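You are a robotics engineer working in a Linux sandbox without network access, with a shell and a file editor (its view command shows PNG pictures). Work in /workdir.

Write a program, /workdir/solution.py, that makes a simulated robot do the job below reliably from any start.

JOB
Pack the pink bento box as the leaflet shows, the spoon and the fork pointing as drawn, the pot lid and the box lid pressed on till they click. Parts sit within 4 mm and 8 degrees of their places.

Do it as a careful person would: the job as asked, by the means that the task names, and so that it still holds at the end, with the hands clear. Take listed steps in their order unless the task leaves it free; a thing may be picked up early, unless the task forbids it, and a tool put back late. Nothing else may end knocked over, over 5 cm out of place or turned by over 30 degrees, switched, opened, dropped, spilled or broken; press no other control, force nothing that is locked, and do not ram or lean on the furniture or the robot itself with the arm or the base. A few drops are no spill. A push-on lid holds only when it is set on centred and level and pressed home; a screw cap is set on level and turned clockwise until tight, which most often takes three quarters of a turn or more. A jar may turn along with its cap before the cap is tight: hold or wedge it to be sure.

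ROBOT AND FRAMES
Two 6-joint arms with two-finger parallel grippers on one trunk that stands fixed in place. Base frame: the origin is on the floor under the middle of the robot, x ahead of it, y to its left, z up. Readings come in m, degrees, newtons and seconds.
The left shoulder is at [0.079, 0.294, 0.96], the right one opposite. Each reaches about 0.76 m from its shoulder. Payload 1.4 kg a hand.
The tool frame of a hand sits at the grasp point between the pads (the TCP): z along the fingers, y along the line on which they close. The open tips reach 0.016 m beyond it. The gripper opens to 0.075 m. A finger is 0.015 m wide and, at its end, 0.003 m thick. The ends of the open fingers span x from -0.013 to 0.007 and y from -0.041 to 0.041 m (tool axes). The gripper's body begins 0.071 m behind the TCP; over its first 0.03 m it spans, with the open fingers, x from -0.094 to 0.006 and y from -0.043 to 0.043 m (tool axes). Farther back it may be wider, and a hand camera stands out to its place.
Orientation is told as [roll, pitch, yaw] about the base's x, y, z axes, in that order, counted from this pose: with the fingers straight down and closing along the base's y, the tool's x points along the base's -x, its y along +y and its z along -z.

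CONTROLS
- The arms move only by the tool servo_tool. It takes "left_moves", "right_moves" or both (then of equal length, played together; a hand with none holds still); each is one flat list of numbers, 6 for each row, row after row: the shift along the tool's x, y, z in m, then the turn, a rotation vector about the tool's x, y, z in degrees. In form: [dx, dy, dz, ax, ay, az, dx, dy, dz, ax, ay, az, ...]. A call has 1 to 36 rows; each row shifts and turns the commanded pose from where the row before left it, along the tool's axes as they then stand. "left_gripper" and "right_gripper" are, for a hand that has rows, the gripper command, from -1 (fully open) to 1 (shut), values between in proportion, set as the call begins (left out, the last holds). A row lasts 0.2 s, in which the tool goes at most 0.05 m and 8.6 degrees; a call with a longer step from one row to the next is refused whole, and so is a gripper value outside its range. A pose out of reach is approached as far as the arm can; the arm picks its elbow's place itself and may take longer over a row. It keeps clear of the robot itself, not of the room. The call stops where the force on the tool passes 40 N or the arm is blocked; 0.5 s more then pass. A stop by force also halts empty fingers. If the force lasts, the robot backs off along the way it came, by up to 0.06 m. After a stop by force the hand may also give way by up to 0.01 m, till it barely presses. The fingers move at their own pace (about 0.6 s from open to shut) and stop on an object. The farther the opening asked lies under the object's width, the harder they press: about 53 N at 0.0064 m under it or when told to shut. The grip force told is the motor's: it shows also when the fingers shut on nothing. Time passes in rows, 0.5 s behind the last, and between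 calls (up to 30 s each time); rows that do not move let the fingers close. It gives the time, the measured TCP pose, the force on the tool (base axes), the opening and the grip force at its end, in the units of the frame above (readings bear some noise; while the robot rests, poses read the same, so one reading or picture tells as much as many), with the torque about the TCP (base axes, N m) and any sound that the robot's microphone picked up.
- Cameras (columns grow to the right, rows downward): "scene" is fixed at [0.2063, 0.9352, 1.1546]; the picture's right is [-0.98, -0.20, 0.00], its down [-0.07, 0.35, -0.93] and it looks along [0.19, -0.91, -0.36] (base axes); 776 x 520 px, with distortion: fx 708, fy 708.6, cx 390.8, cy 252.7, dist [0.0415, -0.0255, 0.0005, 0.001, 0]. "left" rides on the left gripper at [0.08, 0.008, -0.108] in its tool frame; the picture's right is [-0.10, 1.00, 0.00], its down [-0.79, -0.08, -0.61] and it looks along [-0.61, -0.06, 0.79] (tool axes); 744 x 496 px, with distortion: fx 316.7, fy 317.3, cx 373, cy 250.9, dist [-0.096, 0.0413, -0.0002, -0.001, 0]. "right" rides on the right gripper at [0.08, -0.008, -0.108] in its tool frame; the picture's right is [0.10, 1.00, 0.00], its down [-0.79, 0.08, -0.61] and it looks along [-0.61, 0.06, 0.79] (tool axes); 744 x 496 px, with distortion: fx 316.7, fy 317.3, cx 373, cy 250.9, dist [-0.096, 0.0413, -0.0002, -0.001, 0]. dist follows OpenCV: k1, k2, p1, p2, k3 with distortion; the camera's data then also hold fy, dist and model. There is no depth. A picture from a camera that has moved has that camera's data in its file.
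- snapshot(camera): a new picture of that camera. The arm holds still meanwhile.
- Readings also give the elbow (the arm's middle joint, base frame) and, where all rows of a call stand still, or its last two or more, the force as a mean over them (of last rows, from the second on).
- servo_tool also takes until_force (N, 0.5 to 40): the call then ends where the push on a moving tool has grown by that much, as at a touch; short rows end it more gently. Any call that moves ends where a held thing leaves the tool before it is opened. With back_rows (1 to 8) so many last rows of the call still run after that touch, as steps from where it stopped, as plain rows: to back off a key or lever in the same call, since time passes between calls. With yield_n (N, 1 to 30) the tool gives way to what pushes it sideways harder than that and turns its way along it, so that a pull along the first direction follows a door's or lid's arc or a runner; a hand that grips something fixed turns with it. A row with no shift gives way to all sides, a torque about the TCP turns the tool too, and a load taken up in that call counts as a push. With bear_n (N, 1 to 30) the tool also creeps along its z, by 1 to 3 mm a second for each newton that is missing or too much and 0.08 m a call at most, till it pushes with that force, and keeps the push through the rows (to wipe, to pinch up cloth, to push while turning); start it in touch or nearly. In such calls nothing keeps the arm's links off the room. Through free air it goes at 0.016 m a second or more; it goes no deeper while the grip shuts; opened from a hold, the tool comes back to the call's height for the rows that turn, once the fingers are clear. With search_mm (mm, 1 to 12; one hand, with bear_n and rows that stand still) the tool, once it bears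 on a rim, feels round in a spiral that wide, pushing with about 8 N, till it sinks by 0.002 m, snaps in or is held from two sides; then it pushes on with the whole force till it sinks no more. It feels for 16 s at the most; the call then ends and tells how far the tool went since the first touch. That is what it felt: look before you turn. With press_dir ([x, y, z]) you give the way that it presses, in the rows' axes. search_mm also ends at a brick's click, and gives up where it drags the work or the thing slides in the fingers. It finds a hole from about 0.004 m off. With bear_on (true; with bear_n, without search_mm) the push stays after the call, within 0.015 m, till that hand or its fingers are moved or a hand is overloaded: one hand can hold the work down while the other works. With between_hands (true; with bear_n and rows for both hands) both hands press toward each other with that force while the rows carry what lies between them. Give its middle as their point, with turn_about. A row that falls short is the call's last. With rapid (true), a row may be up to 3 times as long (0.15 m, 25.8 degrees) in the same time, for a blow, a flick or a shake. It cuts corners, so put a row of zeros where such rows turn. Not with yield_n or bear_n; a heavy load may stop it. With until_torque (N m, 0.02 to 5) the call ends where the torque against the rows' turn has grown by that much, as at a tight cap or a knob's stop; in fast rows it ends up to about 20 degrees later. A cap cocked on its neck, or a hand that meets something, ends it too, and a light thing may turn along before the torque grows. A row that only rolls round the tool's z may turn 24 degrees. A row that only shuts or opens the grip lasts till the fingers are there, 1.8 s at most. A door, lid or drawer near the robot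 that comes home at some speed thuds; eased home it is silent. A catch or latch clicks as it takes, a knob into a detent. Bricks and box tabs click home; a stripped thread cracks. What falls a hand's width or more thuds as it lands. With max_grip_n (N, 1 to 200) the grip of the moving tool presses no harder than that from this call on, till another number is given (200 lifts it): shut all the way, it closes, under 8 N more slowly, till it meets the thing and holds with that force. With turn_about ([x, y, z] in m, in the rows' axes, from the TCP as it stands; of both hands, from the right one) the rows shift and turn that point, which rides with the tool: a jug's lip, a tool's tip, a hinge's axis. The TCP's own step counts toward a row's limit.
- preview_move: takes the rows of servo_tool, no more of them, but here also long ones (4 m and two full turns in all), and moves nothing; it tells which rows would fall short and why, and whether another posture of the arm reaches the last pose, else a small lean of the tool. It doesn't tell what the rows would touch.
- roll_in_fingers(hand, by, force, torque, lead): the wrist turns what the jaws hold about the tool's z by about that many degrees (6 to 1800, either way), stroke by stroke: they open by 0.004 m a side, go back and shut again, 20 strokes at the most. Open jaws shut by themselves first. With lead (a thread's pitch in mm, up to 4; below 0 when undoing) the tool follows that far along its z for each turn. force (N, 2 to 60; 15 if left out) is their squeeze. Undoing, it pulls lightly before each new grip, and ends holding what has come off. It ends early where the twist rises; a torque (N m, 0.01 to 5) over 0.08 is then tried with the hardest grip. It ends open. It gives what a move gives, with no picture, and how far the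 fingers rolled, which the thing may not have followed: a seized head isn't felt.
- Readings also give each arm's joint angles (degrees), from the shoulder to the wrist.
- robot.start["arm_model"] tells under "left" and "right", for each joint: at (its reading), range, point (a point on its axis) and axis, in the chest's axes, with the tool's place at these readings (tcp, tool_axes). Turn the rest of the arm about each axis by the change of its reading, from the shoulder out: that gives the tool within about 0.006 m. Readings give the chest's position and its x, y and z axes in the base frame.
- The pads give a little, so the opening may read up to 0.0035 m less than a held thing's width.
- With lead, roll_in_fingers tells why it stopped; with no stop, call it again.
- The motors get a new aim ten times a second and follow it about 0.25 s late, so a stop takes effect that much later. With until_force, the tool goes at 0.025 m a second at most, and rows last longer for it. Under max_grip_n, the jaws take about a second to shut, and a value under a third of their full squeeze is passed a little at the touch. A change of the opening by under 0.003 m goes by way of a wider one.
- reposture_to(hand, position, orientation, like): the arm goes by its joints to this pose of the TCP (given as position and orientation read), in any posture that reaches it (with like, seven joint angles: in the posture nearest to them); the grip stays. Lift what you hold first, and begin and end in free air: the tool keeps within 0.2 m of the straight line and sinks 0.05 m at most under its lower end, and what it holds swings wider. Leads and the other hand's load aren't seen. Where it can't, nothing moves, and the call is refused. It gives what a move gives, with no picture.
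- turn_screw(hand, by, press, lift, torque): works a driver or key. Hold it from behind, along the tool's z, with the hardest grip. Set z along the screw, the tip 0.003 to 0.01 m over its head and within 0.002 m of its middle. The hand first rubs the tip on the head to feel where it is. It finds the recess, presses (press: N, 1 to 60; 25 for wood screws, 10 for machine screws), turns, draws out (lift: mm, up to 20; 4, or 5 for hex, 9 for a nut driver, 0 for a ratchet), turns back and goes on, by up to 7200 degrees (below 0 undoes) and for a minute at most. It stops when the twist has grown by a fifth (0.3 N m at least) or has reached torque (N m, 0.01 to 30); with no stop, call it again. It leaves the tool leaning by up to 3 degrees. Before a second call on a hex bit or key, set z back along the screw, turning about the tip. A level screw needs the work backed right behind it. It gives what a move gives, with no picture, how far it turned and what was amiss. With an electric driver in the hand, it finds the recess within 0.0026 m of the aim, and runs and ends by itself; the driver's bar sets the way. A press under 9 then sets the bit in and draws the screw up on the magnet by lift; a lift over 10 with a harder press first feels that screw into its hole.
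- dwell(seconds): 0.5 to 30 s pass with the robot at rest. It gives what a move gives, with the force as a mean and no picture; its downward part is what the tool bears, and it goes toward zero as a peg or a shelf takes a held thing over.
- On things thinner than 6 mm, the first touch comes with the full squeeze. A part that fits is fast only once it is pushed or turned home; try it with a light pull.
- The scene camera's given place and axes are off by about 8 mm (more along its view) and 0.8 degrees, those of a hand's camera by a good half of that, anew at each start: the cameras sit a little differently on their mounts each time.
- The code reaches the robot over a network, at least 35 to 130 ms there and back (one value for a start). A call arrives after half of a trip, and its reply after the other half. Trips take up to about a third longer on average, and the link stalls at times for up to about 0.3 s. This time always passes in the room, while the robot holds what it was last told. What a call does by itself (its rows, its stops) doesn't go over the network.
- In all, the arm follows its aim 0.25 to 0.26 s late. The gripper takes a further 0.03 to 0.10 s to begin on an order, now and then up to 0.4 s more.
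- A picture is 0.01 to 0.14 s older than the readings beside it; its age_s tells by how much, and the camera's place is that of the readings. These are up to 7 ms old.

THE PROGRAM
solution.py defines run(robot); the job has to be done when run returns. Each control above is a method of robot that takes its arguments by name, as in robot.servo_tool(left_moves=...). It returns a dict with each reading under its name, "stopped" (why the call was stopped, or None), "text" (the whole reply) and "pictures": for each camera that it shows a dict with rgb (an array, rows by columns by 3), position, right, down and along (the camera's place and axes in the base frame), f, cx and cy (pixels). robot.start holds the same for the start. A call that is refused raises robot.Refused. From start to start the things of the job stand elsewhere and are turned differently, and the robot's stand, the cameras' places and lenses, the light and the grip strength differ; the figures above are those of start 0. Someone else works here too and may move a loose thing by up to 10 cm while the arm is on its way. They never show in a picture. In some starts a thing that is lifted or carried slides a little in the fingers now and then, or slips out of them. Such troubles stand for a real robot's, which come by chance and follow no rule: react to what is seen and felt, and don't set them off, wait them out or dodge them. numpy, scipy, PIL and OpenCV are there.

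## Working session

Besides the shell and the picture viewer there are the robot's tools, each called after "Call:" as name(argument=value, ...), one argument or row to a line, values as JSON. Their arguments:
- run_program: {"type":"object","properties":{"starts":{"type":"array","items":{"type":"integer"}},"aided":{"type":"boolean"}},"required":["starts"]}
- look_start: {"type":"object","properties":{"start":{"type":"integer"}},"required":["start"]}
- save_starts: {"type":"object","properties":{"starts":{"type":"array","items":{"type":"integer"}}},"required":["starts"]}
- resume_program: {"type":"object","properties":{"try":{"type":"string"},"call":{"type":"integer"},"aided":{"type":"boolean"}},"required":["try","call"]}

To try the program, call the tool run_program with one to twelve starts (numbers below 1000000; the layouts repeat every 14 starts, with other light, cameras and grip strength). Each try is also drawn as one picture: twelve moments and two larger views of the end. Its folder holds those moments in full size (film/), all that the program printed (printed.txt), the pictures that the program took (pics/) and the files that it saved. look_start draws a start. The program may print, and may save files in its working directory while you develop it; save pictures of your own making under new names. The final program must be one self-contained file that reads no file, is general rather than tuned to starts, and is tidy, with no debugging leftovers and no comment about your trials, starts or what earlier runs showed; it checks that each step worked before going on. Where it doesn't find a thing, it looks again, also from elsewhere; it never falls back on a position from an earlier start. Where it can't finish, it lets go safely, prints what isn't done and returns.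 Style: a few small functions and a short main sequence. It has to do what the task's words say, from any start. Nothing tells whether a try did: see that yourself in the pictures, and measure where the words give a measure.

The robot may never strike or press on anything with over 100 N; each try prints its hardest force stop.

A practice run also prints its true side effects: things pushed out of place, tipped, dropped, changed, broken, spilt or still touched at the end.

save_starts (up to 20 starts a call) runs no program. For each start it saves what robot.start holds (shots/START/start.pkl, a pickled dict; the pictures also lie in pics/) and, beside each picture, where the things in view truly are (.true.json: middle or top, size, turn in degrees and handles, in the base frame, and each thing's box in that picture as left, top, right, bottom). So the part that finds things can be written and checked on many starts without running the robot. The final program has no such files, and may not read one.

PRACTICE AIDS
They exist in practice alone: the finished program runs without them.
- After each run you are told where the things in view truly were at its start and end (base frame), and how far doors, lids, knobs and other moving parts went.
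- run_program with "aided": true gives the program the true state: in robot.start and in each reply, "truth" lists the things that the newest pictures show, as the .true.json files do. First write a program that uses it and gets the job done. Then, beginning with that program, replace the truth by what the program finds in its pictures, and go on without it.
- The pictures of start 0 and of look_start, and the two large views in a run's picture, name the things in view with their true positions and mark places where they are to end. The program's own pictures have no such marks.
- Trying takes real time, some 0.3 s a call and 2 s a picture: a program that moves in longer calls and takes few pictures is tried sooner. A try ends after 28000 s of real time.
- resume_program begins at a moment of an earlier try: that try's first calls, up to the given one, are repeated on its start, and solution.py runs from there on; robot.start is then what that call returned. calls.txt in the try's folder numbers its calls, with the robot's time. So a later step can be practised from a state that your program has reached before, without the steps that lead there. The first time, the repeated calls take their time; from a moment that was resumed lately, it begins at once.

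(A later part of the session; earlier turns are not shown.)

Call:
look_start(
  start=7,
)

```text
time: 0.0
left_position: [0.3228, 0.2328, 0.9736]
left_orientation: [0.3, -0.8, 0.0]
left_contact_force: [0.2, 0.2, -0.3]
left_ft_torque: [-0.01, 0.03, 0.04]
left_gripper_width: 0.0751
left_gripper_force: 0.0
left_joint angles: [12.6, 8.4, 0.0, 96.8, 74.0, 90.5, 12.6]
left_elbow: [0.1145, 0.2882, 1.2214]
right_position: [0.3221, -0.0931, 0.9741]
right_orientation: [0.3, -0.7, 0.3]
right_contact_force: [0.2, -0.1, 0.1]
right_ft_torque: [0.04, 0.04, 0.0]
right_gripper_width: 0.0749
right_gripper_force: 0.1
right_joint angles: [34.1, 21.0, 0.0, 80.9, 77.4, 90.1, 33.9]
right_elbow: [0.1562, -0.2335, 1.2078]
chest position: [0.0001, -0.0, 0.9599]
chest axes: [[1.0, 0.0, 0.0], [0.0, 1.0, 0.0], [0.0, 0.0, 1.0]]
pictures: runs/002_start7/pics/000_scene.png, runs/002_start7/pics/000_right.png, runs/002_start7/pics/000_left.png
```

```bash
cd /workdir; cat > tmp/base.py <<'E'
import numpy as np, cv2, time, pickle
from scipy.spatial.transform import Rotation as Rot
R0=np.diag([-1.,1,-1])
def rpy(o): return Rot.from_euler('xyz',o,degrees=True).as_matrix()@R0
def torpy(R): return Rot.from_matrix(R@R0).as_euler('xyz',degrees=True)
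def rows(p0,Ra,p1,Rb,step=0.04,ang=8.0):
    rv=Rot.from_matrix(Ra.T@Rb).as_rotvec()
    n=max(1,int(np.ceil(max(np.linalg.norm(p1-p0)/step,np.degrees(np.linalg.norm(rv))/ang))))
    out=[];R=Ra
    for i in range(n):
        out.append(np.r_[R.T@(p1-p0)/n,np.degrees(rv)/n]);R=R@Rot.from_rotvec(rv/n).as_matrix()
    return out
class A:
    def __init__(s,robot): s.r=robot; s.last=robot.start
    def pose(s,h): return np.array(s.last[h+'_position']),rpy(s.last[h+'_orientation'])
    def go(s,h,p,o,step=0.04,**k):
        p0,Ra=s.pose(h)
        rw=rows(p0,Ra,np.array(p,float),rpy(o),step)
        for i in range(0,len(rw),36):
            s.last=s.r.servo_tool(**{h+'_moves':[float(x) for x in np.concatenate(rw[i:i+36])]},**k)
        print('go',h,p,o,'->',s.last[h+'_position'],s.last[h+'_orientation'],s.last[h+'_contact_force'],s.last['stopped'],s.last['time'],list(s.last.get('pictures',{})))
        return s.last
E
cat tmp/base.py > solution.py; cat >> solution.py <<'E'
def run(robot):
    a=A(robot)
    print(a.go('left',[0.45,0.1,1.0],[0,-30,0])['text'])
    print(robot.snapshot(camera='left')['text'])
    for p,o in [([0.58,0.05,0.98],[0,-50,-5]),([0.66,0.12,0.98],[0,-55,0]),([0.66,0.0,0.98],[0,-55,-10]),([0.66,-0.1,0.98],[0,-55,-20]),([0.62,0.12,0.88],[0,-50,0]),([0.62,0.0,0.88],[0,-50,-10]),([0.62,-0.1,0.88],[0,-50,-20])]:
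        a.go('left',p,o)
        robot.snapshot(camera='left')
    a.go('left',[0.45,0.1,1.0],[0,0,0])
    for i in range(3):
        r=robot.servo_tool(left_moves=[0]*6); print(r['left_position'],r['left_orientation'],r['time'])
    for i in range(6):
        r=robot.servo_tool(left_moves=[0,0.001,0,0,0,0]); print(r['left_position'],r['left_orientation'],r['time'])
    print(robot.preview_move(left_moves=[-0.3,0,0,0,0,0])['text'])
E
```

```text
(no output)
```

Call:
run_program(
  starts=[0],
  aided=true,
)

```text
start 0: the program ran to its end; ended at 19 s after 27 calls; force stops 0; side effects: none; picture: runs/003_start0/film.png
truly, at the start (base frame, m): pink bento box middle [0.475, -0.067, 0.774], turned 86.0 degrees; long white divider middle [0.444, 0.418, 0.763], turned -107.0 degrees; short teal divider middle [0.586, 0.117, 0.767], turned -90.0 degrees; rice roll middle [0.534, 0.285, 0.763], turned -167.0 degrees; rice roll middle [0.342, 0.008, 0.759], turned -5.0 degrees; rice roll middle [0.458, 0.294, 0.763], turned 10.0 degrees; rice roll middle [0.365, 0.384, 0.759], turned -59.0 degrees; yellow fluted cup middle [0.601, -0.126, 0.756], turned 22.0 degrees; cherry tomato middle [0.506, 0.129, 0.761], turned -4.0 degrees; white sauce pot middle [0.638, 0.232, 0.755], turned 171.0 degrees; cream cutlery deck middle [0.398, -0.317, 0.757], turned -90.0 degrees; blue baby spoon middle [0.343, -0.1, 0.751], turned -99.0 degrees; orange baby fork middle [0.544, -0.443, 0.755], turned -180.0 degrees; green pot lid middle [0.628, -0.002, 0.753], turned 130.0 degrees; teal bento lid middle [0.544, -0.317, 0.762], turned -90.0 degrees; blue tray middle [0.471, 0.185, 0.752], turned -90.0 degrees
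truly, at the end (base frame, m): pink bento box middle [0.475, -0.067, 0.774], turned 86.0 degrees; long white divider middle [0.444, 0.418, 0.763], turned -107.0 degrees; short teal divider middle [0.586, 0.117, 0.767], turned -90.0 degrees; rice roll middle [0.534, 0.285, 0.763], turned -167.0 degrees; rice roll middle [0.342, 0.008, 0.759], turned -5.0 degrees; rice roll middle [0.458, 0.294, 0.763], turned 10.0 degrees; rice roll middle [0.365, 0.384, 0.759], turned -59.0 degrees; yellow fluted cup middle [0.601, -0.126, 0.756], turned 22.0 degrees; cherry tomato middle [0.506, 0.129, 0.761], turned -4.0 degrees; white sauce pot middle [0.638, 0.232, 0.755], turned 171.0 degrees; cream cutlery deck middle [0.398, -0.317, 0.757], turned -90.0 degrees; blue baby spoon middle [0.343, -0.1, 0.751], turned -99.0 degrees; orange baby fork middle [0.544, -0.443, 0.755], turned -180.0 degrees; green pot lid middle [0.628, -0.002, 0.753], turned 130.0 degrees; teal bento lid middle [0.544, -0.317, 0.762], turned -90.0 degrees; bento box leaflet middle [0.784, -0.054, 0.878], turned -93.0 degrees
go left [0.45, 0.1, 1.0] [0, -30, 0] -> [0.4468, 0.1017, 1.0002] [0.0, -29.4, -0.3] [-3.5, 2.3, -2.4] None 1.4 []
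time: 1.4
left_position: [0.4468, 0.1017, 1.0002]
left_orientation: [0.0, -29.4, -0.3]
left_contact_force: [-3.5, 2.3, -2.4]
left_ft_torque: [-0.01, 0.03, -0.03]
left_gripper_width: 0.075
left_gripper_force: 0.1
left_joint angles: [29.9, 20.7, 0.0, 77.2, 56.1, 104.0, 26.4]
left_elbow: [0.1589, 0.2449, 1.2073]
right_position: [0.2764, -0.4391, 0.9713]
right_orientation: [-0.7, 0.5, -0.1]
right_contact_force: [-0.6, 0.8, -0.3]
right_ft_torque: [-0.01, -0.01, 0.06]
right_gripper_width: 0.0751
right_gripper_force: 0.1
right_joint angles: [-27.6, 5.2, 0.0, 101.2, 73.7, 90.9, -27.5]
right_elbow: [0.099, -0.3183, 1.2224]
left joints allow a turn about the tool's z of: [150.0, -90.0]
chest position: [-0.0001, -0.0, 0.9599]
chest axes: [[1.0, 0.0, 0.0], [0.0, 1.0, 0.0], [0.0, 0.0, 1.0]]
taken
go left [0.58, 0.05, 0.98] [0, -50, -5] -> [0.5778, 0.0496, 0.9832] [-0.8, -50.4, -4.4] [-3.2, 2.1, -1.1] None 2.9 []
go left [0.66, 0.12, 0.98] [0, -55, 0] -> [0.6618, 0.12, 0.9817] [0.8, -55.2, -0.1] [-3.8, 2.1, -0.9] None 4.2 []
go left [0.66, 0.0, 0.98] [0, -55, -10] -> [0.664, 0.0222, 0.9876] [-0.4, -56.4, -7.6] [-1.6, 0.5, 1.2] None 5.6 []
go left [0.66, -0.1, 0.98] [0, -55, -20] -> [0.6635, 0.0201, 0.9816] [0.0, -55.8, -8.4] [-0.1, -0.1, -0.5] None 6.5 []
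go left [0.62, 0.12, 0.88] [0, -50, 0] -> [0.6168, 0.1166, 0.8699] [1.5, -48.9, -2.2] [3.4, -1.8, -0.9] None 8.0 []
go left [0.62, 0.0, 0.88] [0, -50, -10] -> [0.6212, 0.0034, 0.8913] [-0.9, -50.8, -8.9] [-4.1, 2.7, -0.9] None 9.3 []
go left [0.62, -0.1, 0.88] [0, -50, -20] -> [0.623, -0.0754, 0.8927] [-1.1, -51.5, -15.8] [-0.9, 0.4, 1.0] None 10.6 []
go left [0.45, 0.1, 1.0] [0, 0, 0] -> [0.5639, -0.0172, 0.9023] [-0.8, -32.7, -11.6] [1.4, -0.2, -0.7] None 11.8 []
[0.5641, -0.017, 0.902] [-0.8, -32.6, -11.6] 12.6
[0.5641, -0.017, 0.9021] [-0.8, -32.7, -11.6] 13.4
[0.5641, -0.017, 0.9022] [-0.8, -32.7, -11.6] 14.2
[0.5628, -0.0154, 0.9058] [-0.8, -32.6, -11.6] 15.0
[0.5626, -0.0145, 0.9049] [-0.8, -32.6, -11.5] 16.1
[0.5624, -0.0142, 0.9045] [-0.8, -32.6, -11.5] 16.9
[0.5627, -0.0136, 0.9042] [-0.9, -32.6, -11.4] 17.7
[0.5628, -0.013, 0.9044] [-0.9, -32.6, -11.3] 18.5
[0.5636, -0.0117, 0.9038] [-1.0, -32.6, -11.2] 19.2
left hand would fall short: row 1 (row 1: the arm can't take that pose from this posture; short by 0.297 m and 0.0 degrees; no clear posture reaches the last pose from here)
```

```bash
cd /workdir/runs/003_start0; ls . pics film; cat calls.txt | cut -c1-250; python3 -c "
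from PIL import Image
import glob
fs=sorted(glob.glob('pics/*left.png'))
print(fs)
W=Image.new('RGB',(744*3,496*3))
for i,f in enumerate(fs[:9]):
    W.paste(Image.open(f).rotate(180),((i%3)*744,(i//3)*496))
W.save('/workdir/tmp/m0.png')
"
```

```text
.:
calls.txt
film
film.png
pics
printed.txt
solution.py

film:
00_0s.png
01_0s.png
02_6s.png
03_6s.png
04_6s.png
05_12s.png
06_12s.png
07_17s.png
08_17s.png
09_17s.png
10_19s.png
11_19s.png

pics:
000_left.json
000_left.png
000_right.json
000_right.png
000_scene.json
000_scene.png
002_left.json
002_left.png
004_left.json
004_left.png
006_left.json
006_left.png
009_left.json
009_left.png
011_left.json
011_left.png
013_left.json
013_left.png
015_left.json
015_left.png
017_left.json
017_left.png
1 1.4 s servo_tool
2 1.5 s snapshot
3 2.9 s servo_tool
4 3.0 s snapshot
5 4.2 s servo_tool
6 4.2 s snapshot
7 5.6 s servo_tool
8 5.7 s snapshot
9 6.5 s servo_tool
10 6.5 s snapshot
11 8.0 s servo_tool
12 8.1 s snapshot
13 9.3 s servo_tool
14 9.3 s snapshot
15 10.6 s servo_tool
16 10.6 s snapshot
17 11.8 s servo_tool
18 12.6 s servo_tool
19 13.4 s servo_tool
20 14.2 s servo_tool
21 15.0 s servo_tool
22 16.1 s servo_tool
23 16.9 s servo_tool
24 17.7 s servo_tool
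25 18.5 s servo_tool
26 19.2 s servo_tool
27 19.3 s preview_move
['pics/000_left.png', 'pics/002_left.png', 'pics/004_left.png', 'pics/006_left.png', 'pics/009_left.png', 'pics/011_left.png', 'pics/013_left.png', 'pics/015_left.png', 'pics/017_left.png']
```

View /workdir/tmp/m0.png

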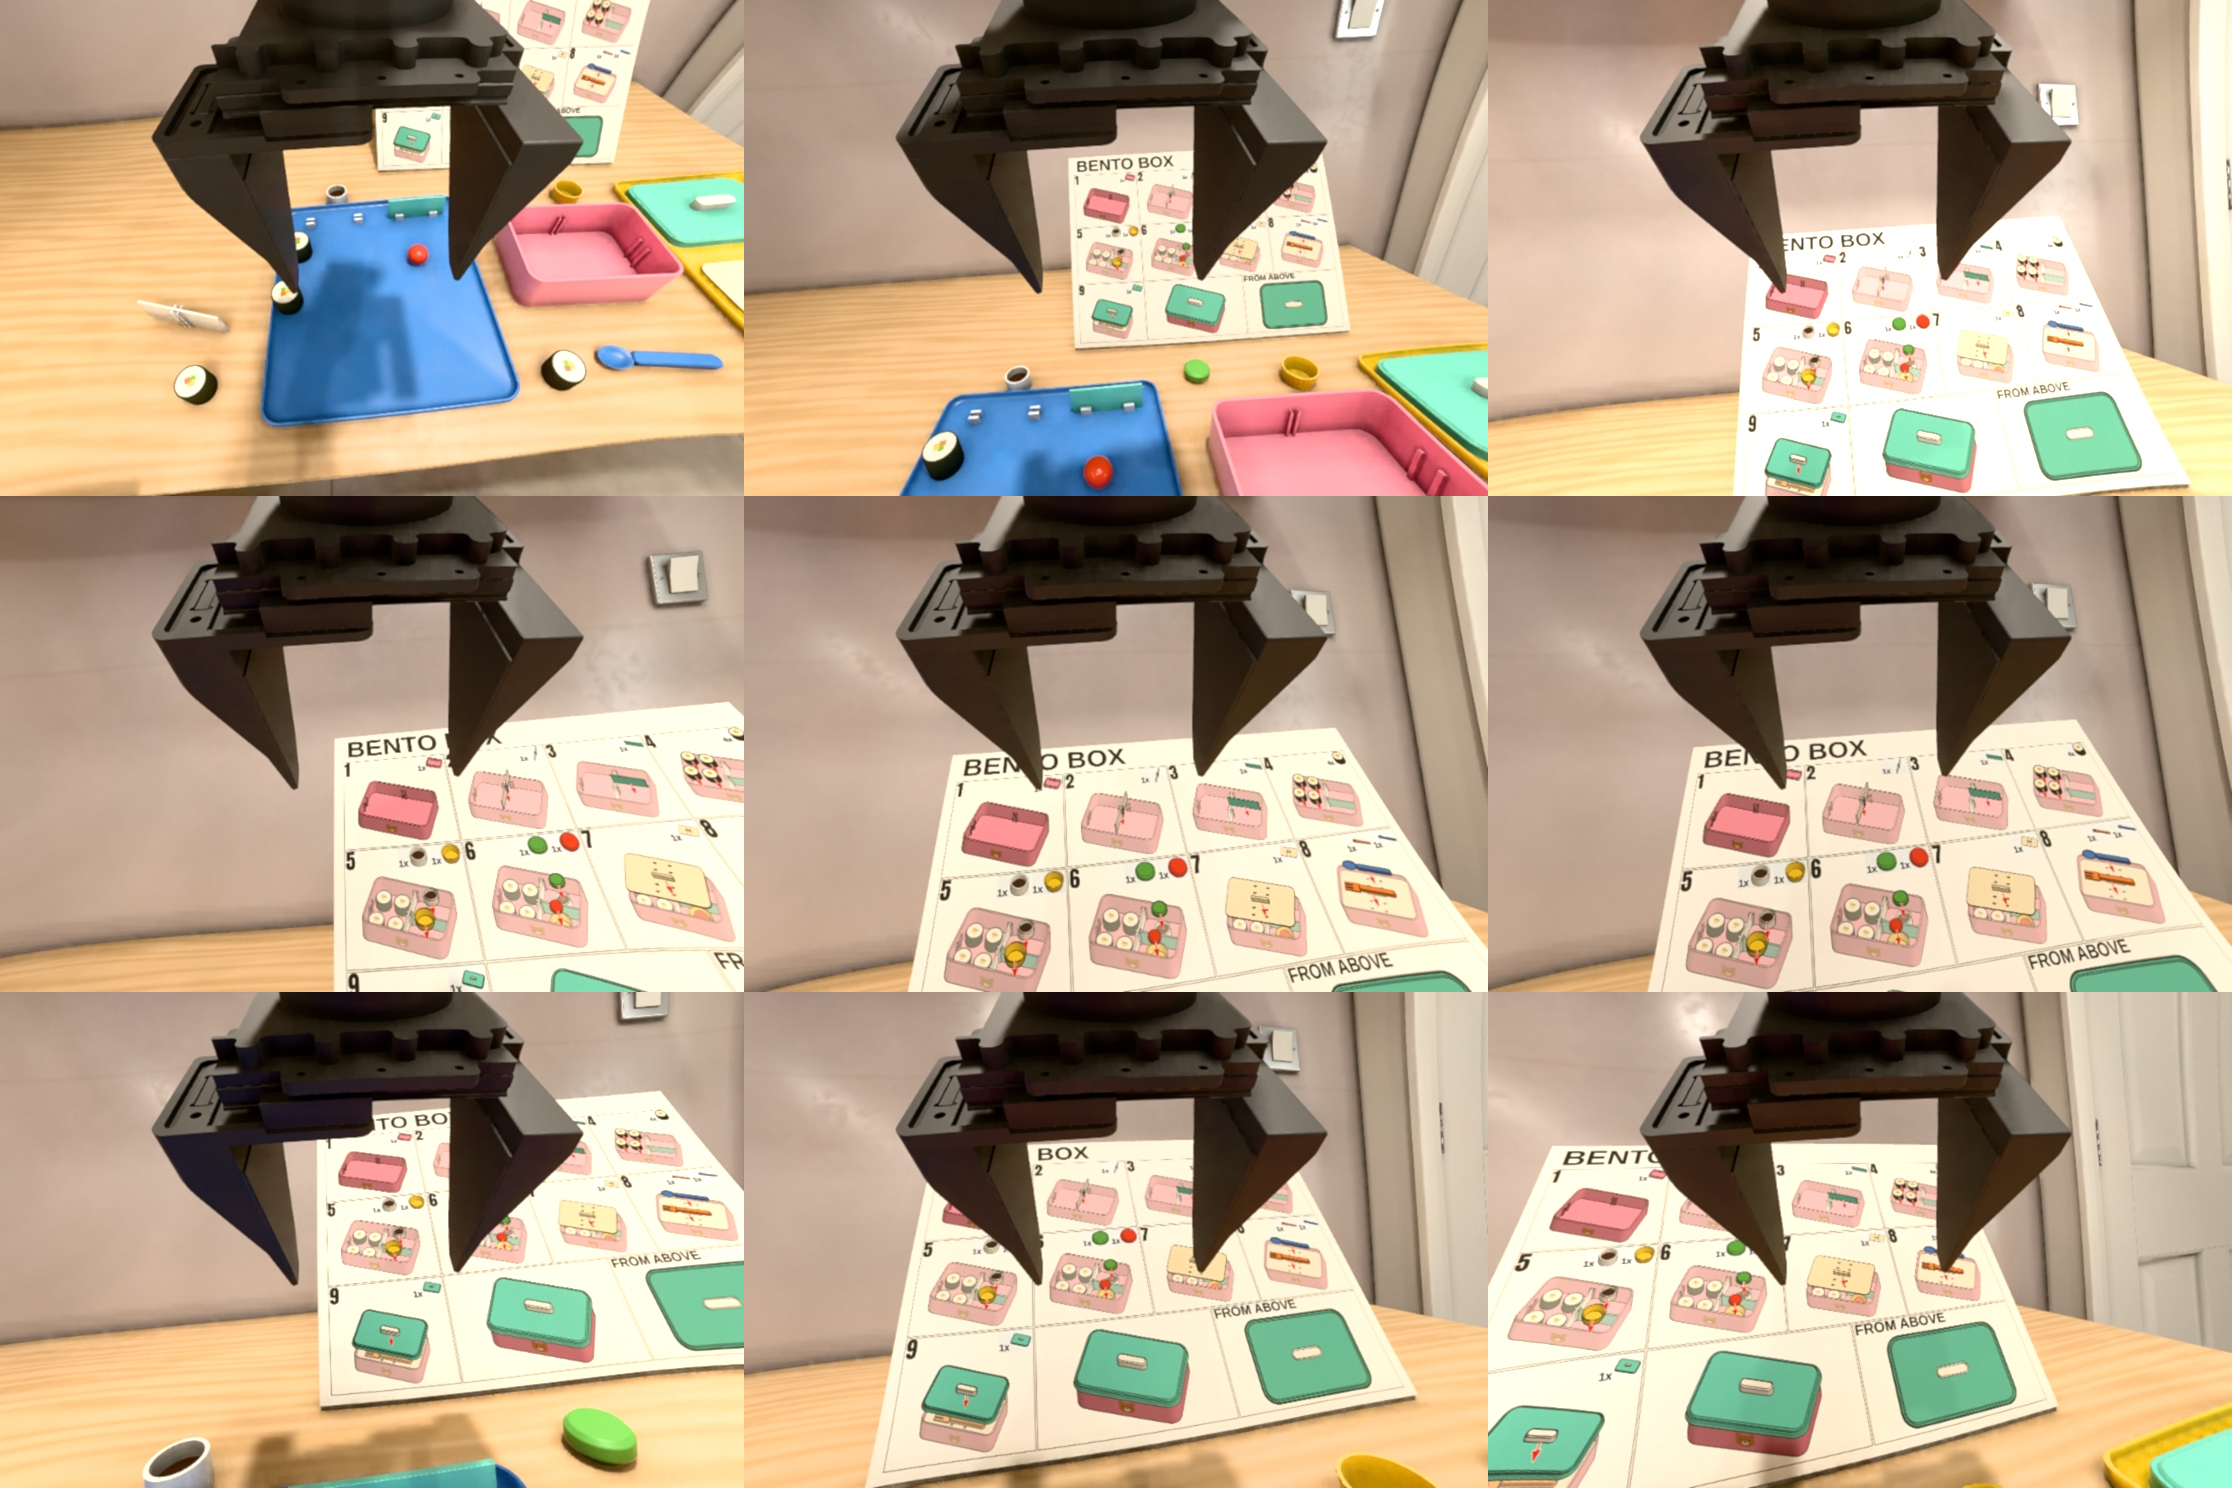

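```bash
cd /workdir/runs/003_start0; python3 -c "
from PIL import Image
im=Image.open('pics/011_left.png').rotate(180).crop((190,230,720,496))
im.resize((530*4,266*4),Image.LANCZOS).save('/workdir/tmp/m0.png')
"
```

```text
(no output)
```

View /workdir/tmp/m0.png

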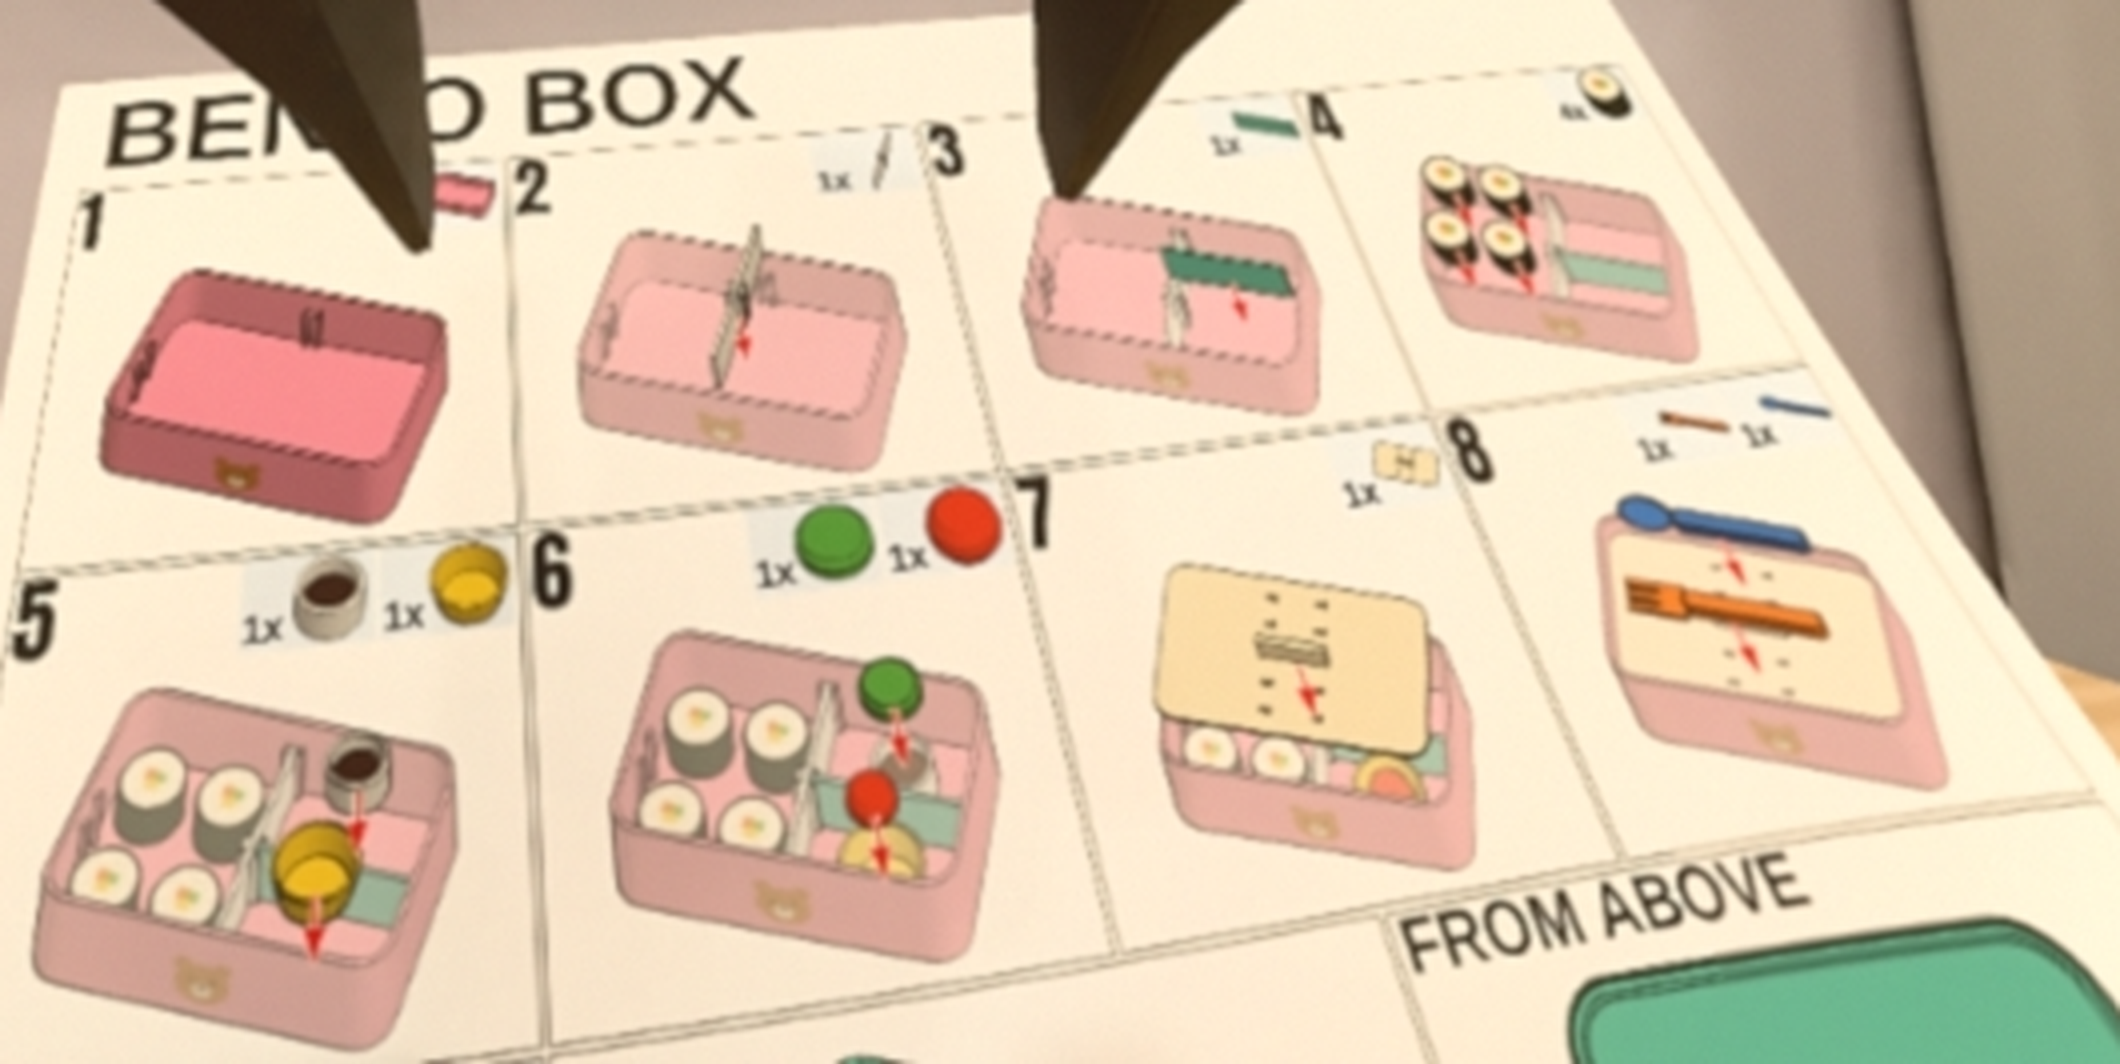

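View /workdir/runs/003_start0/film.png

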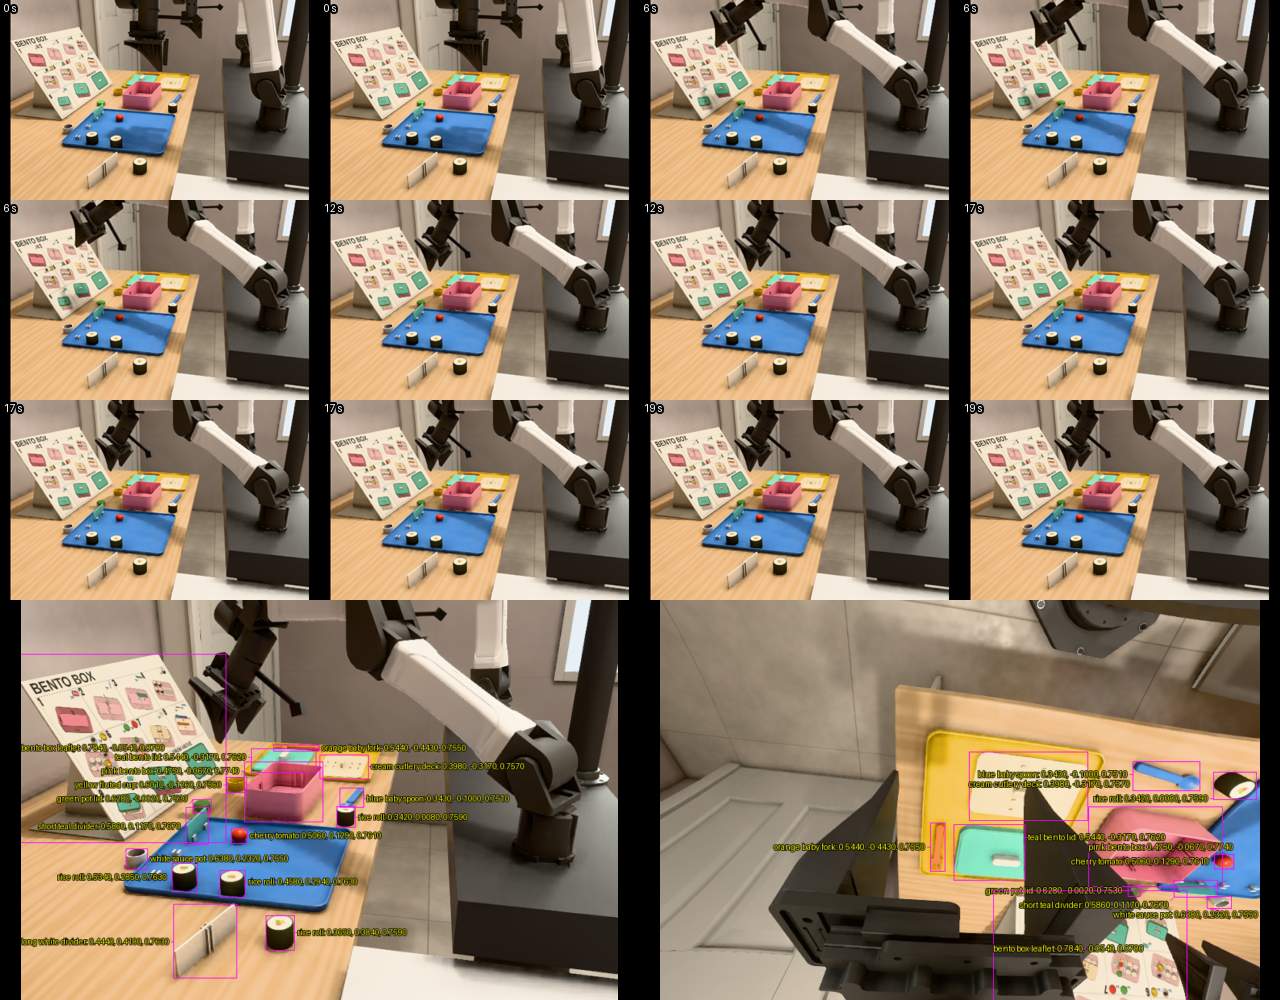

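```bash
cd /workdir; cat > tmp/kin.py <<'E'
import numpy as np
from scipy.spatial.transform import Rotation as Rot
R0=np.diag([-1.,1,-1])
def rpy(o): return Rot.from_euler('xyz',o,degrees=True).as_matrix()@R0
def torpy(R): return Rot.from_matrix(R@R0).as_euler('xyz',degrees=True)
def expm(v):
    a=np.sqrt(v@v)
    if a<1e-12: return np.eye(3)
    x,y,z=v/a; K=np.array([[0,-z,y],[z,0,-x],[-y,x,0]])
    return np.eye(3)+np.sin(a)*K+(1-np.cos(a))*K@K
J=[0,1,3,4,5,6]
class Kin:
    def __init__(s,start,h):
        m=start['arm_model'][h]
        s.q0=np.radians(m['at'])[J]; s.lim=np.radians(m['range'])[J]
        c=np.array(start['chest position'])
        s.pt=np.array(m['point'])[J]+c; s.ax=np.array(m['axis'])[J]; s.ax/=np.linalg.norm(s.ax,axis=1)[:,None]
        s.tcp=np.array(m['tcp'])+c; s.R=Rot.from_matrix(np.array(m['tool_axes']).T).as_matrix()
    def fk(s,q,jac=False):
        R=np.eye(3);t=np.zeros(3);P=[];A=[]
        for i in range(6):
            P.append(R@s.pt[i]+t);A.append(R@s.ax[i])
            Ri=expm(s.ax[i]*(q[i]-s.q0[i])); t=t+R@(s.pt[i]-Ri@s.pt[i]); R=R@Ri
        p=R@s.tcp+t
        if jac:
            A=np.array(A);return p,R@s.R,np.vstack([np.cross(A,p-np.array(P)).T,A.T])
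        return p,R@s.R
    def ik(s,p,R,q=None,margin=0.0,n=40):
        q=s.q0.copy() if q is None else q.copy()
        lo=s.lim[:,0]+margin;hi=s.lim[:,1]-margin; lo[2]=np.radians(15)
        for i in range(n):
            pp,RR,Jm=s.fk(q,True)
            e=np.r_[p-pp,0.2*Rot.from_matrix(R@RR.T).as_rotvec()];Jm[3:]*=0.2
            if np.linalg.norm(e)<1e-4:break
            dq=np.linalg.solve(Jm.T@Jm+1e-4*np.eye(6),Jm.T@e); dq*=min(1,0.5/np.abs(dq).max())
            q=np.clip(q+dq,lo,hi)
        return q,np.linalg.norm(e)
E
cat > tmp/t.py <<'E'
import sys;sys.path.insert(0,'tmp')
from kin import *
import pickle
st=pickle.load(open('shots/0/start.pkl','rb'))
K=Kin(st,'left')
print(K.fk(np.radians([29.9,20.7,77.2,56.1,104.0,26.4]))[0],torpy(K.fk(np.radians([29.9,20.7,77.2,56.1,104.0,26.4]))[1]))
for z in (0.76,0.82,0.88):
  print('z',z)
  for tilt in (0,10,20,30,40,45,50,55,60):
    out=[]
    for yaw in (0,30,45,60,75,90,110):
        best=0;q=None
        for r in np.arange(0.3,0.8,0.005):
            q,e=K.ik(np.array([0.06+r,0.3,z]),rpy([0,-tilt,yaw]),q)
            if e<5e-4: best=r
            elif best: break
        out.append(round(best,3))
    print(tilt,[float(o) for o in out])
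E
python3 tmp/t.py
```

```text
[0.44677941 0.10195039 0.99954974] [-1.31699833e-02 -2.92927325e+01 -2.51501907e-01]
z 0.76
0 [0.49, 0.495, 0.5, 0.51, 0.52, 0.53, 0.545]
10 [0.53, 0.53, 0.53, 0.53, 0.53, 0.53, 0.53]
20 [0.575, 0.57, 0.56, 0.55, 0.54, 0.53, 0.515]
30 [0.615, 0.605, 0.59, 0.57, 0.55, 0.525, 0.495]
40 [0.655, 0.64, 0.62, 0.59, 0.555, 0.52, 0.0]
45 [0.675, 0.655, 0.63, 0.6, 0.555, 0.515, 0.0]
50 [0.69, 0.67, 0.645, 0.605, 0.56, 0.505, 0.0]
55 [0.705, 0.685, 0.655, 0.615, 0.56, 0.495, 0.0]
60 [0.72, 0.695, 0.665, 0.62, 0.56, 0.48, 0.0]
z 0.82
0 [0.48, 0.485, 0.49, 0.5, 0.51, 0.52, 0.535]
10 [0.52, 0.52, 0.52, 0.52, 0.525, 0.525, 0.525]
20 [0.565, 0.56, 0.55, 0.545, 0.535, 0.52, 0.505]
30 [0.61, 0.595, 0.58, 0.565, 0.54, 0.52, 0.0]
40 [0.65, 0.635, 0.61, 0.585, 0.55, 0.51, 0.0]
45 [0.67, 0.65, 0.625, 0.59, 0.55, 0.505, 0.0]
50 [0.685, 0.665, 0.64, 0.6, 0.555, 0.495, 0.0]
55 [0.705, 0.68, 0.655, 0.61, 0.555, 0.485, 0.0]
60 [0.72, 0.695, 0.665, 0.62, 0.555, 0.465, 0.0]
z 0.88
0 [0.46, 0.465, 0.475, 0.48, 0.49, 0.505, 0.52]
10 [0.505, 0.505, 0.505, 0.505, 0.505, 0.505, 0.5]
20 [0.55, 0.545, 0.535, 0.525, 0.515, 0.5, 0.475]
30 [0.595, 0.58, 0.565, 0.55, 0.525, 0.495, 0.0]
40 [0.635, 0.62, 0.6, 0.57, 0.535, 0.485, 0.0]
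45 [0.66, 0.64, 0.615, 0.58, 0.535, 0.475, 0.0]
50 [0.68, 0.655, 0.63, 0.59, 0.54, 0.465, 0.0]
55 [0.695, 0.675, 0.645, 0.6, 0.54, 0.445, 0.0]
60 [0.715, 0.69, 0.66, 0.61, 0.545, 0.0, 0.0]
```

View /workdir/runs/002_start7/pics/000_scene.png

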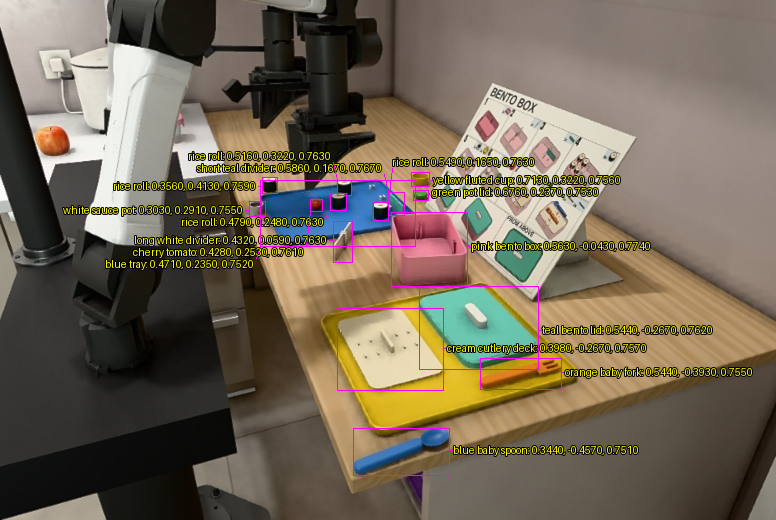

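```bash
cd /workdir; cat > tmp/base2.py <<'E'
import cv2, time, pickle
def rows(p0,Ra,p1,Rb,step=0.04,ang=8.0):
    rv=Rot.from_matrix(Ra.T@Rb).as_rotvec()
    n=max(1,int(np.ceil(max(np.linalg.norm(p1-p0)/step,np.degrees(np.linalg.norm(rv))/ang))))
    out=[];R=Ra
    for i in range(n):
        out.append(np.r_[R.T@(p1-p0)/n,np.degrees(rv)/n]);R=R@Rot.from_rotvec(rv/n).as_matrix()
    return out
def ori(yaw,tilt): return rpy([0,-tilt,yaw])
class A:
    def __init__(s,robot):
        s.r=robot; s.last=robot.start; s.log=[]
        try: s.K={h:Kin(robot.start,h) for h in('left','right')}
        except KeyError: s.K=None
    def pose(s,h): return np.array(s.last[h+'_position']),rpy(s.last[h+'_orientation'])
    def q(s,h): return np.radians(s.last[h+'_joint angles'])[J]
    def send(s,h,rw,**k):
        for i in range(0,len(rw),36):
            s.last=s.r.servo_tool(**{h+'_moves':[float(x) for x in np.concatenate(rw[i:i+36])]},**k)
        return s.last
    def go(s,h,p,R,step=0.04,quiet=False,**k):
        p0,Ra=s.pose(h)
        s.send(h,rows(p0,Ra,np.array(p,float),R,step),**k)
        if not quiet: print('go',h,np.round(p,4),np.round(torpy(R),1),'->',s.last[h+'_position'],s.last[h+'_orientation'],s.last[h+'_contact_force'],s.last['stopped'],s.last['time'])
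        return s.last
    def goj(s,h,p,R):
        q0=s.q(h);q1,e=s.K[h].ik(np.array(p,float),R,q0,0.02)
        if e>2e-3: print('unreachable',h,np.round(p,3),np.round(torpy(R)),e); return False
        pa,Ra=s.K[h].fk(q0);rw=[]
        n=max(1,int(np.abs(q1-q0).max()/0.1)+1)
        for i in range(1,n+1):
            pb,Rb=s.K[h].fk(q0+(q1-q0)*i/n); rw+=rows(pa,Ra,pb,Rb,0.048,8.4);pa,Ra=pb,Rb
        s.send(h,rw)
        print('goj',h,np.round(p,4),np.round(torpy(R),1),'->',s.last[h+'_position'],s.last[h+'_orientation'],s.last[h+'_contact_force'],s.last['stopped'],s.last['time'])
        return True
    def snap(s,c,tag=''):
        r=s.r.snapshot(camera=c)
        s.log.append(dict(tag=tag,cam=c,pic=r['pictures'][c],read={k:v for k,v in s.last.items() if k not in('pictures','text','truth')},truth=r.get('truth')))
        return r
    def save(s): pickle.dump(s.log,open('log.pkl','wb'))
E
cat tmp/kin.py tmp/base2.py > solution.py; cat >> solution.py <<'E'
def run(robot):
    a=A(robot)
    a.goj('left',[0.5,0.15,0.98],ori(-15,45))
    r=a.snap('left'); print(r.keys()); print(r['text'])
    T=r['truth']; T=T['things'] if isinstance(T,dict) else T
    L=[t for t in T if 'leaflet' in t['name']][0]; print(L)
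    c=np.array(L['centre'])
    up=np.array([0.5,0,0.866]); n=np.array([-0.866,0,0.5])
    for h,us in (('left',(0.12,0.04,-0.04)),('right',(-0.04,-0.12))):
        for v in (0.13,0.04):
            for u in us:
                for d in np.arange(0.06,0.2,0.01):
                    p=c+up*v+np.array([0,u,0])+n*d
                    yaw=-12 if h=='left' else 15
                    if a.K[h].ik(p,ori(yaw,70),a.q(h),0.05)[1]<1e-3: break
                print(d)
                a.goj(h,p,ori(yaw,70)); a.snap(h,'leaf')
        a.goj(h,[0.35,0.35 if h=='left' else -0.35,1.0],ori(0,20))
    a.save()
E
```

```text
(no output)
```

Call:
run_program(
  starts=[13],
  aided=true,
)

```text
start 13: the program crashed; ended at 3 s after 2 calls; force stops 0; side effects: none; picture: runs/004_start13/film.png
truly, at the start (base frame, m): pink bento box middle [0.422, 0.026, 0.774], turned -83.0 degrees; long white divider middle [0.601, 0.452, 0.763], turned 152.0 degrees; short teal divider middle [0.536, 0.217, 0.767], turned -90.0 degrees; rice roll middle [0.387, 0.464, 0.759], turned 159.0 degrees; rice roll middle [0.348, 0.393, 0.763], turned -73.0 degrees; rice roll middle [0.251, 0.196, 0.759], turned -48.0 degrees; rice roll middle [0.473, 0.317, 0.763], turned 8.0 degrees; yellow fluted cup middle [0.288, 0.039, 0.756], turned -121.0 degrees; cherry tomato middle [0.53, 0.064, 0.757], turned -35.0 degrees; white sauce pot middle [0.507, 0.383, 0.759], turned 22.0 degrees; cream cutlery deck middle [0.341, -0.196, 0.757], turned -88.0 degrees; blue baby spoon middle [0.336, -0.387, 0.751], turned 1.0 degrees; orange baby fork middle [0.492, -0.316, 0.755], turned -178.0 degrees; green pot lid middle [0.482, 0.255, 0.757], turned 175.0 degrees; teal bento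 lid middle [0.487, -0.19, 0.762], turned -88.0 degrees; yellow tray middle [0.415, -0.221, 0.751], turned -88.0 degrees
truly, at the end (base frame, m): pink bento box middle [0.422, 0.026, 0.774], turned -83.0 degrees; long white divider middle [0.601, 0.452, 0.763], turned 152.0 degrees; short teal divider middle [0.536, 0.217, 0.767], turned -90.0 degrees; rice roll middle [0.387, 0.464, 0.759], turned 159.0 degrees; rice roll middle [0.348, 0.393, 0.763], turned -73.0 degrees; rice roll middle [0.251, 0.196, 0.759], turned -48.0 degrees; rice roll middle [0.473, 0.317, 0.763], turned 8.0 degrees; yellow fluted cup middle [0.288, 0.039, 0.756], turned -121.0 degrees; cherry tomato middle [0.53, 0.064, 0.757], turned -35.0 degrees; white sauce pot middle [0.507, 0.383, 0.759], turned 22.0 degrees; cream cutlery deck middle [0.341, -0.196, 0.757], turned -88.0 degrees; blue baby spoon middle [0.336, -0.387, 0.751], turned 1.0 degrees; orange baby fork middle [0.492, -0.316, 0.755], turned -178.0 degrees; green pot lid middle [0.482, 0.255, 0.757], turned 175.0 degrees; teal bento lid middle [0.487, -0.19, 0.762], turned -88.0 degrees; blue tray middle [0.421, 0.285, 0.752], turned -90.0 degrees
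goj left [0.5  0.15 0.98] [ -0. -45. -15.] -> [0.4967, 0.1523, 0.9785] [0.2, -44.2, -15.4] [-1.8, 1.3, -1.7] None 3.4
dict_keys(['stopped', 'text', 'taken', 'truth', 'pictures'])
taken
Traceback (most recent call last):
  File "solution.py", line 83, in run
    L=[t for t in T if 'leaflet' in t['name']][0]; print(L)
      ~~~~~~~~~~~~~~~~~~~~~~~~~~~~~~~~~~~~~~~~^^^
IndexError: list index out of range
```

```bash
cd /workdir; python3 - <<'E'
s=open('solution.py').read()
s=s.replace("""    L=[t for t in T if 'leaflet' in t['name']][0]; print(L)
    c=np.array(L['centre'])""","    c=np.array([0.734,0.046,0.878])")
s=s.replace("a.goj(h,p,ori(yaw,70)); a.snap(h,'leaf')","a.goj(h,p,ori(yaw,70)); print([t for t in a.snap(h,'leaf')['truth'] if 'leaf' in t['name']])")
open('solution.py','w').write(s)
E
```

```text
(no output)
```

Call:
run_program(
  starts=[13],
  aided=true,
)

```text
start 13: the program ran to its end; ended at 28 s after 24 calls; force stops 0; side effects: none; picture: runs/005_start13/film.png
truly, at the start (base frame, m): pink bento box middle [0.422, 0.026, 0.774], turned -83.0 degrees; long white divider middle [0.601, 0.452, 0.763], turned 152.0 degrees; short teal divider middle [0.536, 0.217, 0.767], turned -90.0 degrees; rice roll middle [0.387, 0.464, 0.759], turned 159.0 degrees; rice roll middle [0.348, 0.393, 0.763], turned -73.0 degrees; rice roll middle [0.251, 0.196, 0.759], turned -48.0 degrees; rice roll middle [0.473, 0.317, 0.763], turned 8.0 degrees; yellow fluted cup middle [0.288, 0.039, 0.756], turned -121.0 degrees; cherry tomato middle [0.53, 0.064, 0.757], turned -35.0 degrees; white sauce pot middle [0.507, 0.383, 0.759], turned 22.0 degrees; cream cutlery deck middle [0.341, -0.196, 0.757], turned -88.0 degrees; blue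 baby spoon middle [0.336, -0.387, 0.751], turned 1.0 degrees; orange baby fork middle [0.492, -0.316, 0.755], turned -178.0 degrees; green pot lid middle [0.482, 0.255, 0.757], turned 175.0 degrees; teal bento lid middle [0.487, -0.19, 0.762], turned -88.0 degrees; yellow tray middle [0.415, -0.221, 0.751], turned -88.0 degrees
truly, at the end (base frame, m): pink bento box middle [0.422, 0.026, 0.774], turned -83.0 degrees; long white divider middle [0.601, 0.452, 0.763], turned 152.0 degrees; short teal divider middle [0.536, 0.217, 0.767], turned -90.0 degrees; rice roll middle [0.387, 0.464, 0.759], turned 159.0 degrees; rice roll middle [0.348, 0.393, 0.763], turned -73.0 degrees; rice roll middle [0.251, 0.196, 0.759], turned -48.0 degrees; rice roll middle [0.473, 0.317, 0.763], turned 8.0 degrees; yellow fluted cup middle [0.288, 0.039, 0.756], turned -121.0 degrees; cherry tomato middle [0.53, 0.064, 0.757], turned -35.0 degrees; white sauce pot middle [0.507, 0.383, 0.759], turned 22.0 degrees; cream cutlery deck middle [0.341, -0.196, 0.757], turned -88.0 degrees; blue baby spoon middle [0.336, -0.387, 0.751], turned 1.0 degrees; orange baby fork middle [0.492, -0.316, 0.755], turned -178.0 degrees; green pot lid middle [0.482, 0.255, 0.757], turned 175.0 degrees; teal bento lid middle [0.487, -0.19, 0.762], turned -88.0 degrees; blue tray middle [0.421, 0.285, 0.752], turned -90.0 degrees
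left [0.6864 0.006  1.0556] [  0. -70. -12.] -> [0.6886, 0.0074, 1.0494] [0.7, -69.6, -12.5] [-2.5, 1.3, 0.8] None 9.0
[{'name': 'bento box leaflet', 'centre': [0.709, -0.013, 0.878], 'size': [0.42, 0.193, 0.265], 'yaw': -97.0, 'tilt': 0, 'foot_top_z': [0.745, 1.01]}]
0.06
goj left [0.702  0.166  0.9426] [  0. -70. -12.] -> [0.6995, 0.1648, 0.9263] [-0.7, -68.2, -10.5] [1.7, -1.0, 0.2] None 12.0
[{'name': 'bento box leaflet', 'centre': [0.709, -0.013, 0.878], 'size': [0.42, 0.193, 0.265], 'yaw': -97.0, 'tilt': 0, 'foot_top_z': [0.745, 1.01]}]
0.06
goj left [0.702  0.086  0.9426] [  0. -70. -12.] -> [0.7011, 0.0865, 0.9661] [0.2, -72.8, -13.0] [-3.1, 1.6, -0.4] None 13.1
[{'name': 'bento box leaflet', 'centre': [0.709, -0.013, 0.878], 'size': [0.42, 0.193, 0.265], 'yaw': -97.0, 'tilt': 0, 'foot_top_z': [0.745, 1.01]}]
0.06
goj left [0.702  0.006  0.9426] [  0. -70. -12.] -> [0.7027, 0.0073, 0.9369] [0.4, -69.7, -12.1] [-2.4, 2.0, 0.2] None 14.5
[{'name': 'bento box leaflet', 'centre': [0.709, -0.013, 0.878], 'size': [0.42, 0.193, 0.265], 'yaw': -97.0, 'tilt': 0, 'foot_top_z': [0.745, 1.01]}]
goj left [0.35 0.35 1.  ] [  0. -20.   0.] -> [0.3527, 0.3484, 0.9994] [0.3, -19.4, 0.4] [2.6, 0.8, 0.9] None 17.5
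0.13999999999999996
goj right [0.6778 0.006  1.0606] [  0. -70.  15.] -> [0.675, 0.0041, 1.0635] [-1.6, -69.4, 16.8] [-2.3, -1.5, -1.8] None 20.9
[{'name': 'bento box leaflet', 'centre': [0.709, -0.013, 0.878], 'size': [0.42, 0.193, 0.265], 'yaw': -97.0, 'tilt': 0, 'foot_top_z': [0.745, 1.01]}]
0.07999999999999999
goj right [ 0.7297 -0.074   1.0306] [  0. -70.  15.] -> [0.7281, -0.0718, 1.032] [2.0, -70.7, 12.3] [-0.1, 0.6, -0.2] None 22.4
[{'name': 'bento box leaflet', 'centre': [0.709, -0.013, 0.878], 'size': [0.42, 0.193, 0.265], 'yaw': -97.0, 'tilt': 0, 'foot_top_z': [0.745, 1.01]}]
0.06
goj right [0.702  0.006  0.9426] [  0. -70.  15.] -> [0.7103, 0.0013, 0.9755] [-1.3, -74.0, 16.0] [0.2, 0.8, 1.2] None 23.8
[{'name': 'bento box leaflet', 'centre': [0.713, -0.01, 0.878], 'size': [0.42, 0.193, 0.265], 'yaw': -97.0, 'tilt': 0, 'foot_top_z': [0.745, 1.01]}]
0.06
goj right [ 0.702  -0.074   0.9426] [  0. -70.  15.] -> [0.7079, -0.0525, 0.9483] [4.2, -73.6, 13.7] [3.6, 2.0, 3.4] None 25.2
[{'name': 'bento box leaflet', 'centre': [0.728, -0.025, 0.878], 'size': [0.42, 0.193, 0.265], 'yaw': -96.0, 'tilt': 0, 'foot_top_z': [0.745, 1.01]}]
goj right [ 0.35 -0.35  1.  ] [  0. -20.   0.] -> [0.3439, -0.3524, 1.0186] [-3.6, -13.6, -1.3] [2.0, -0.4, 1.0] None 28.4
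```

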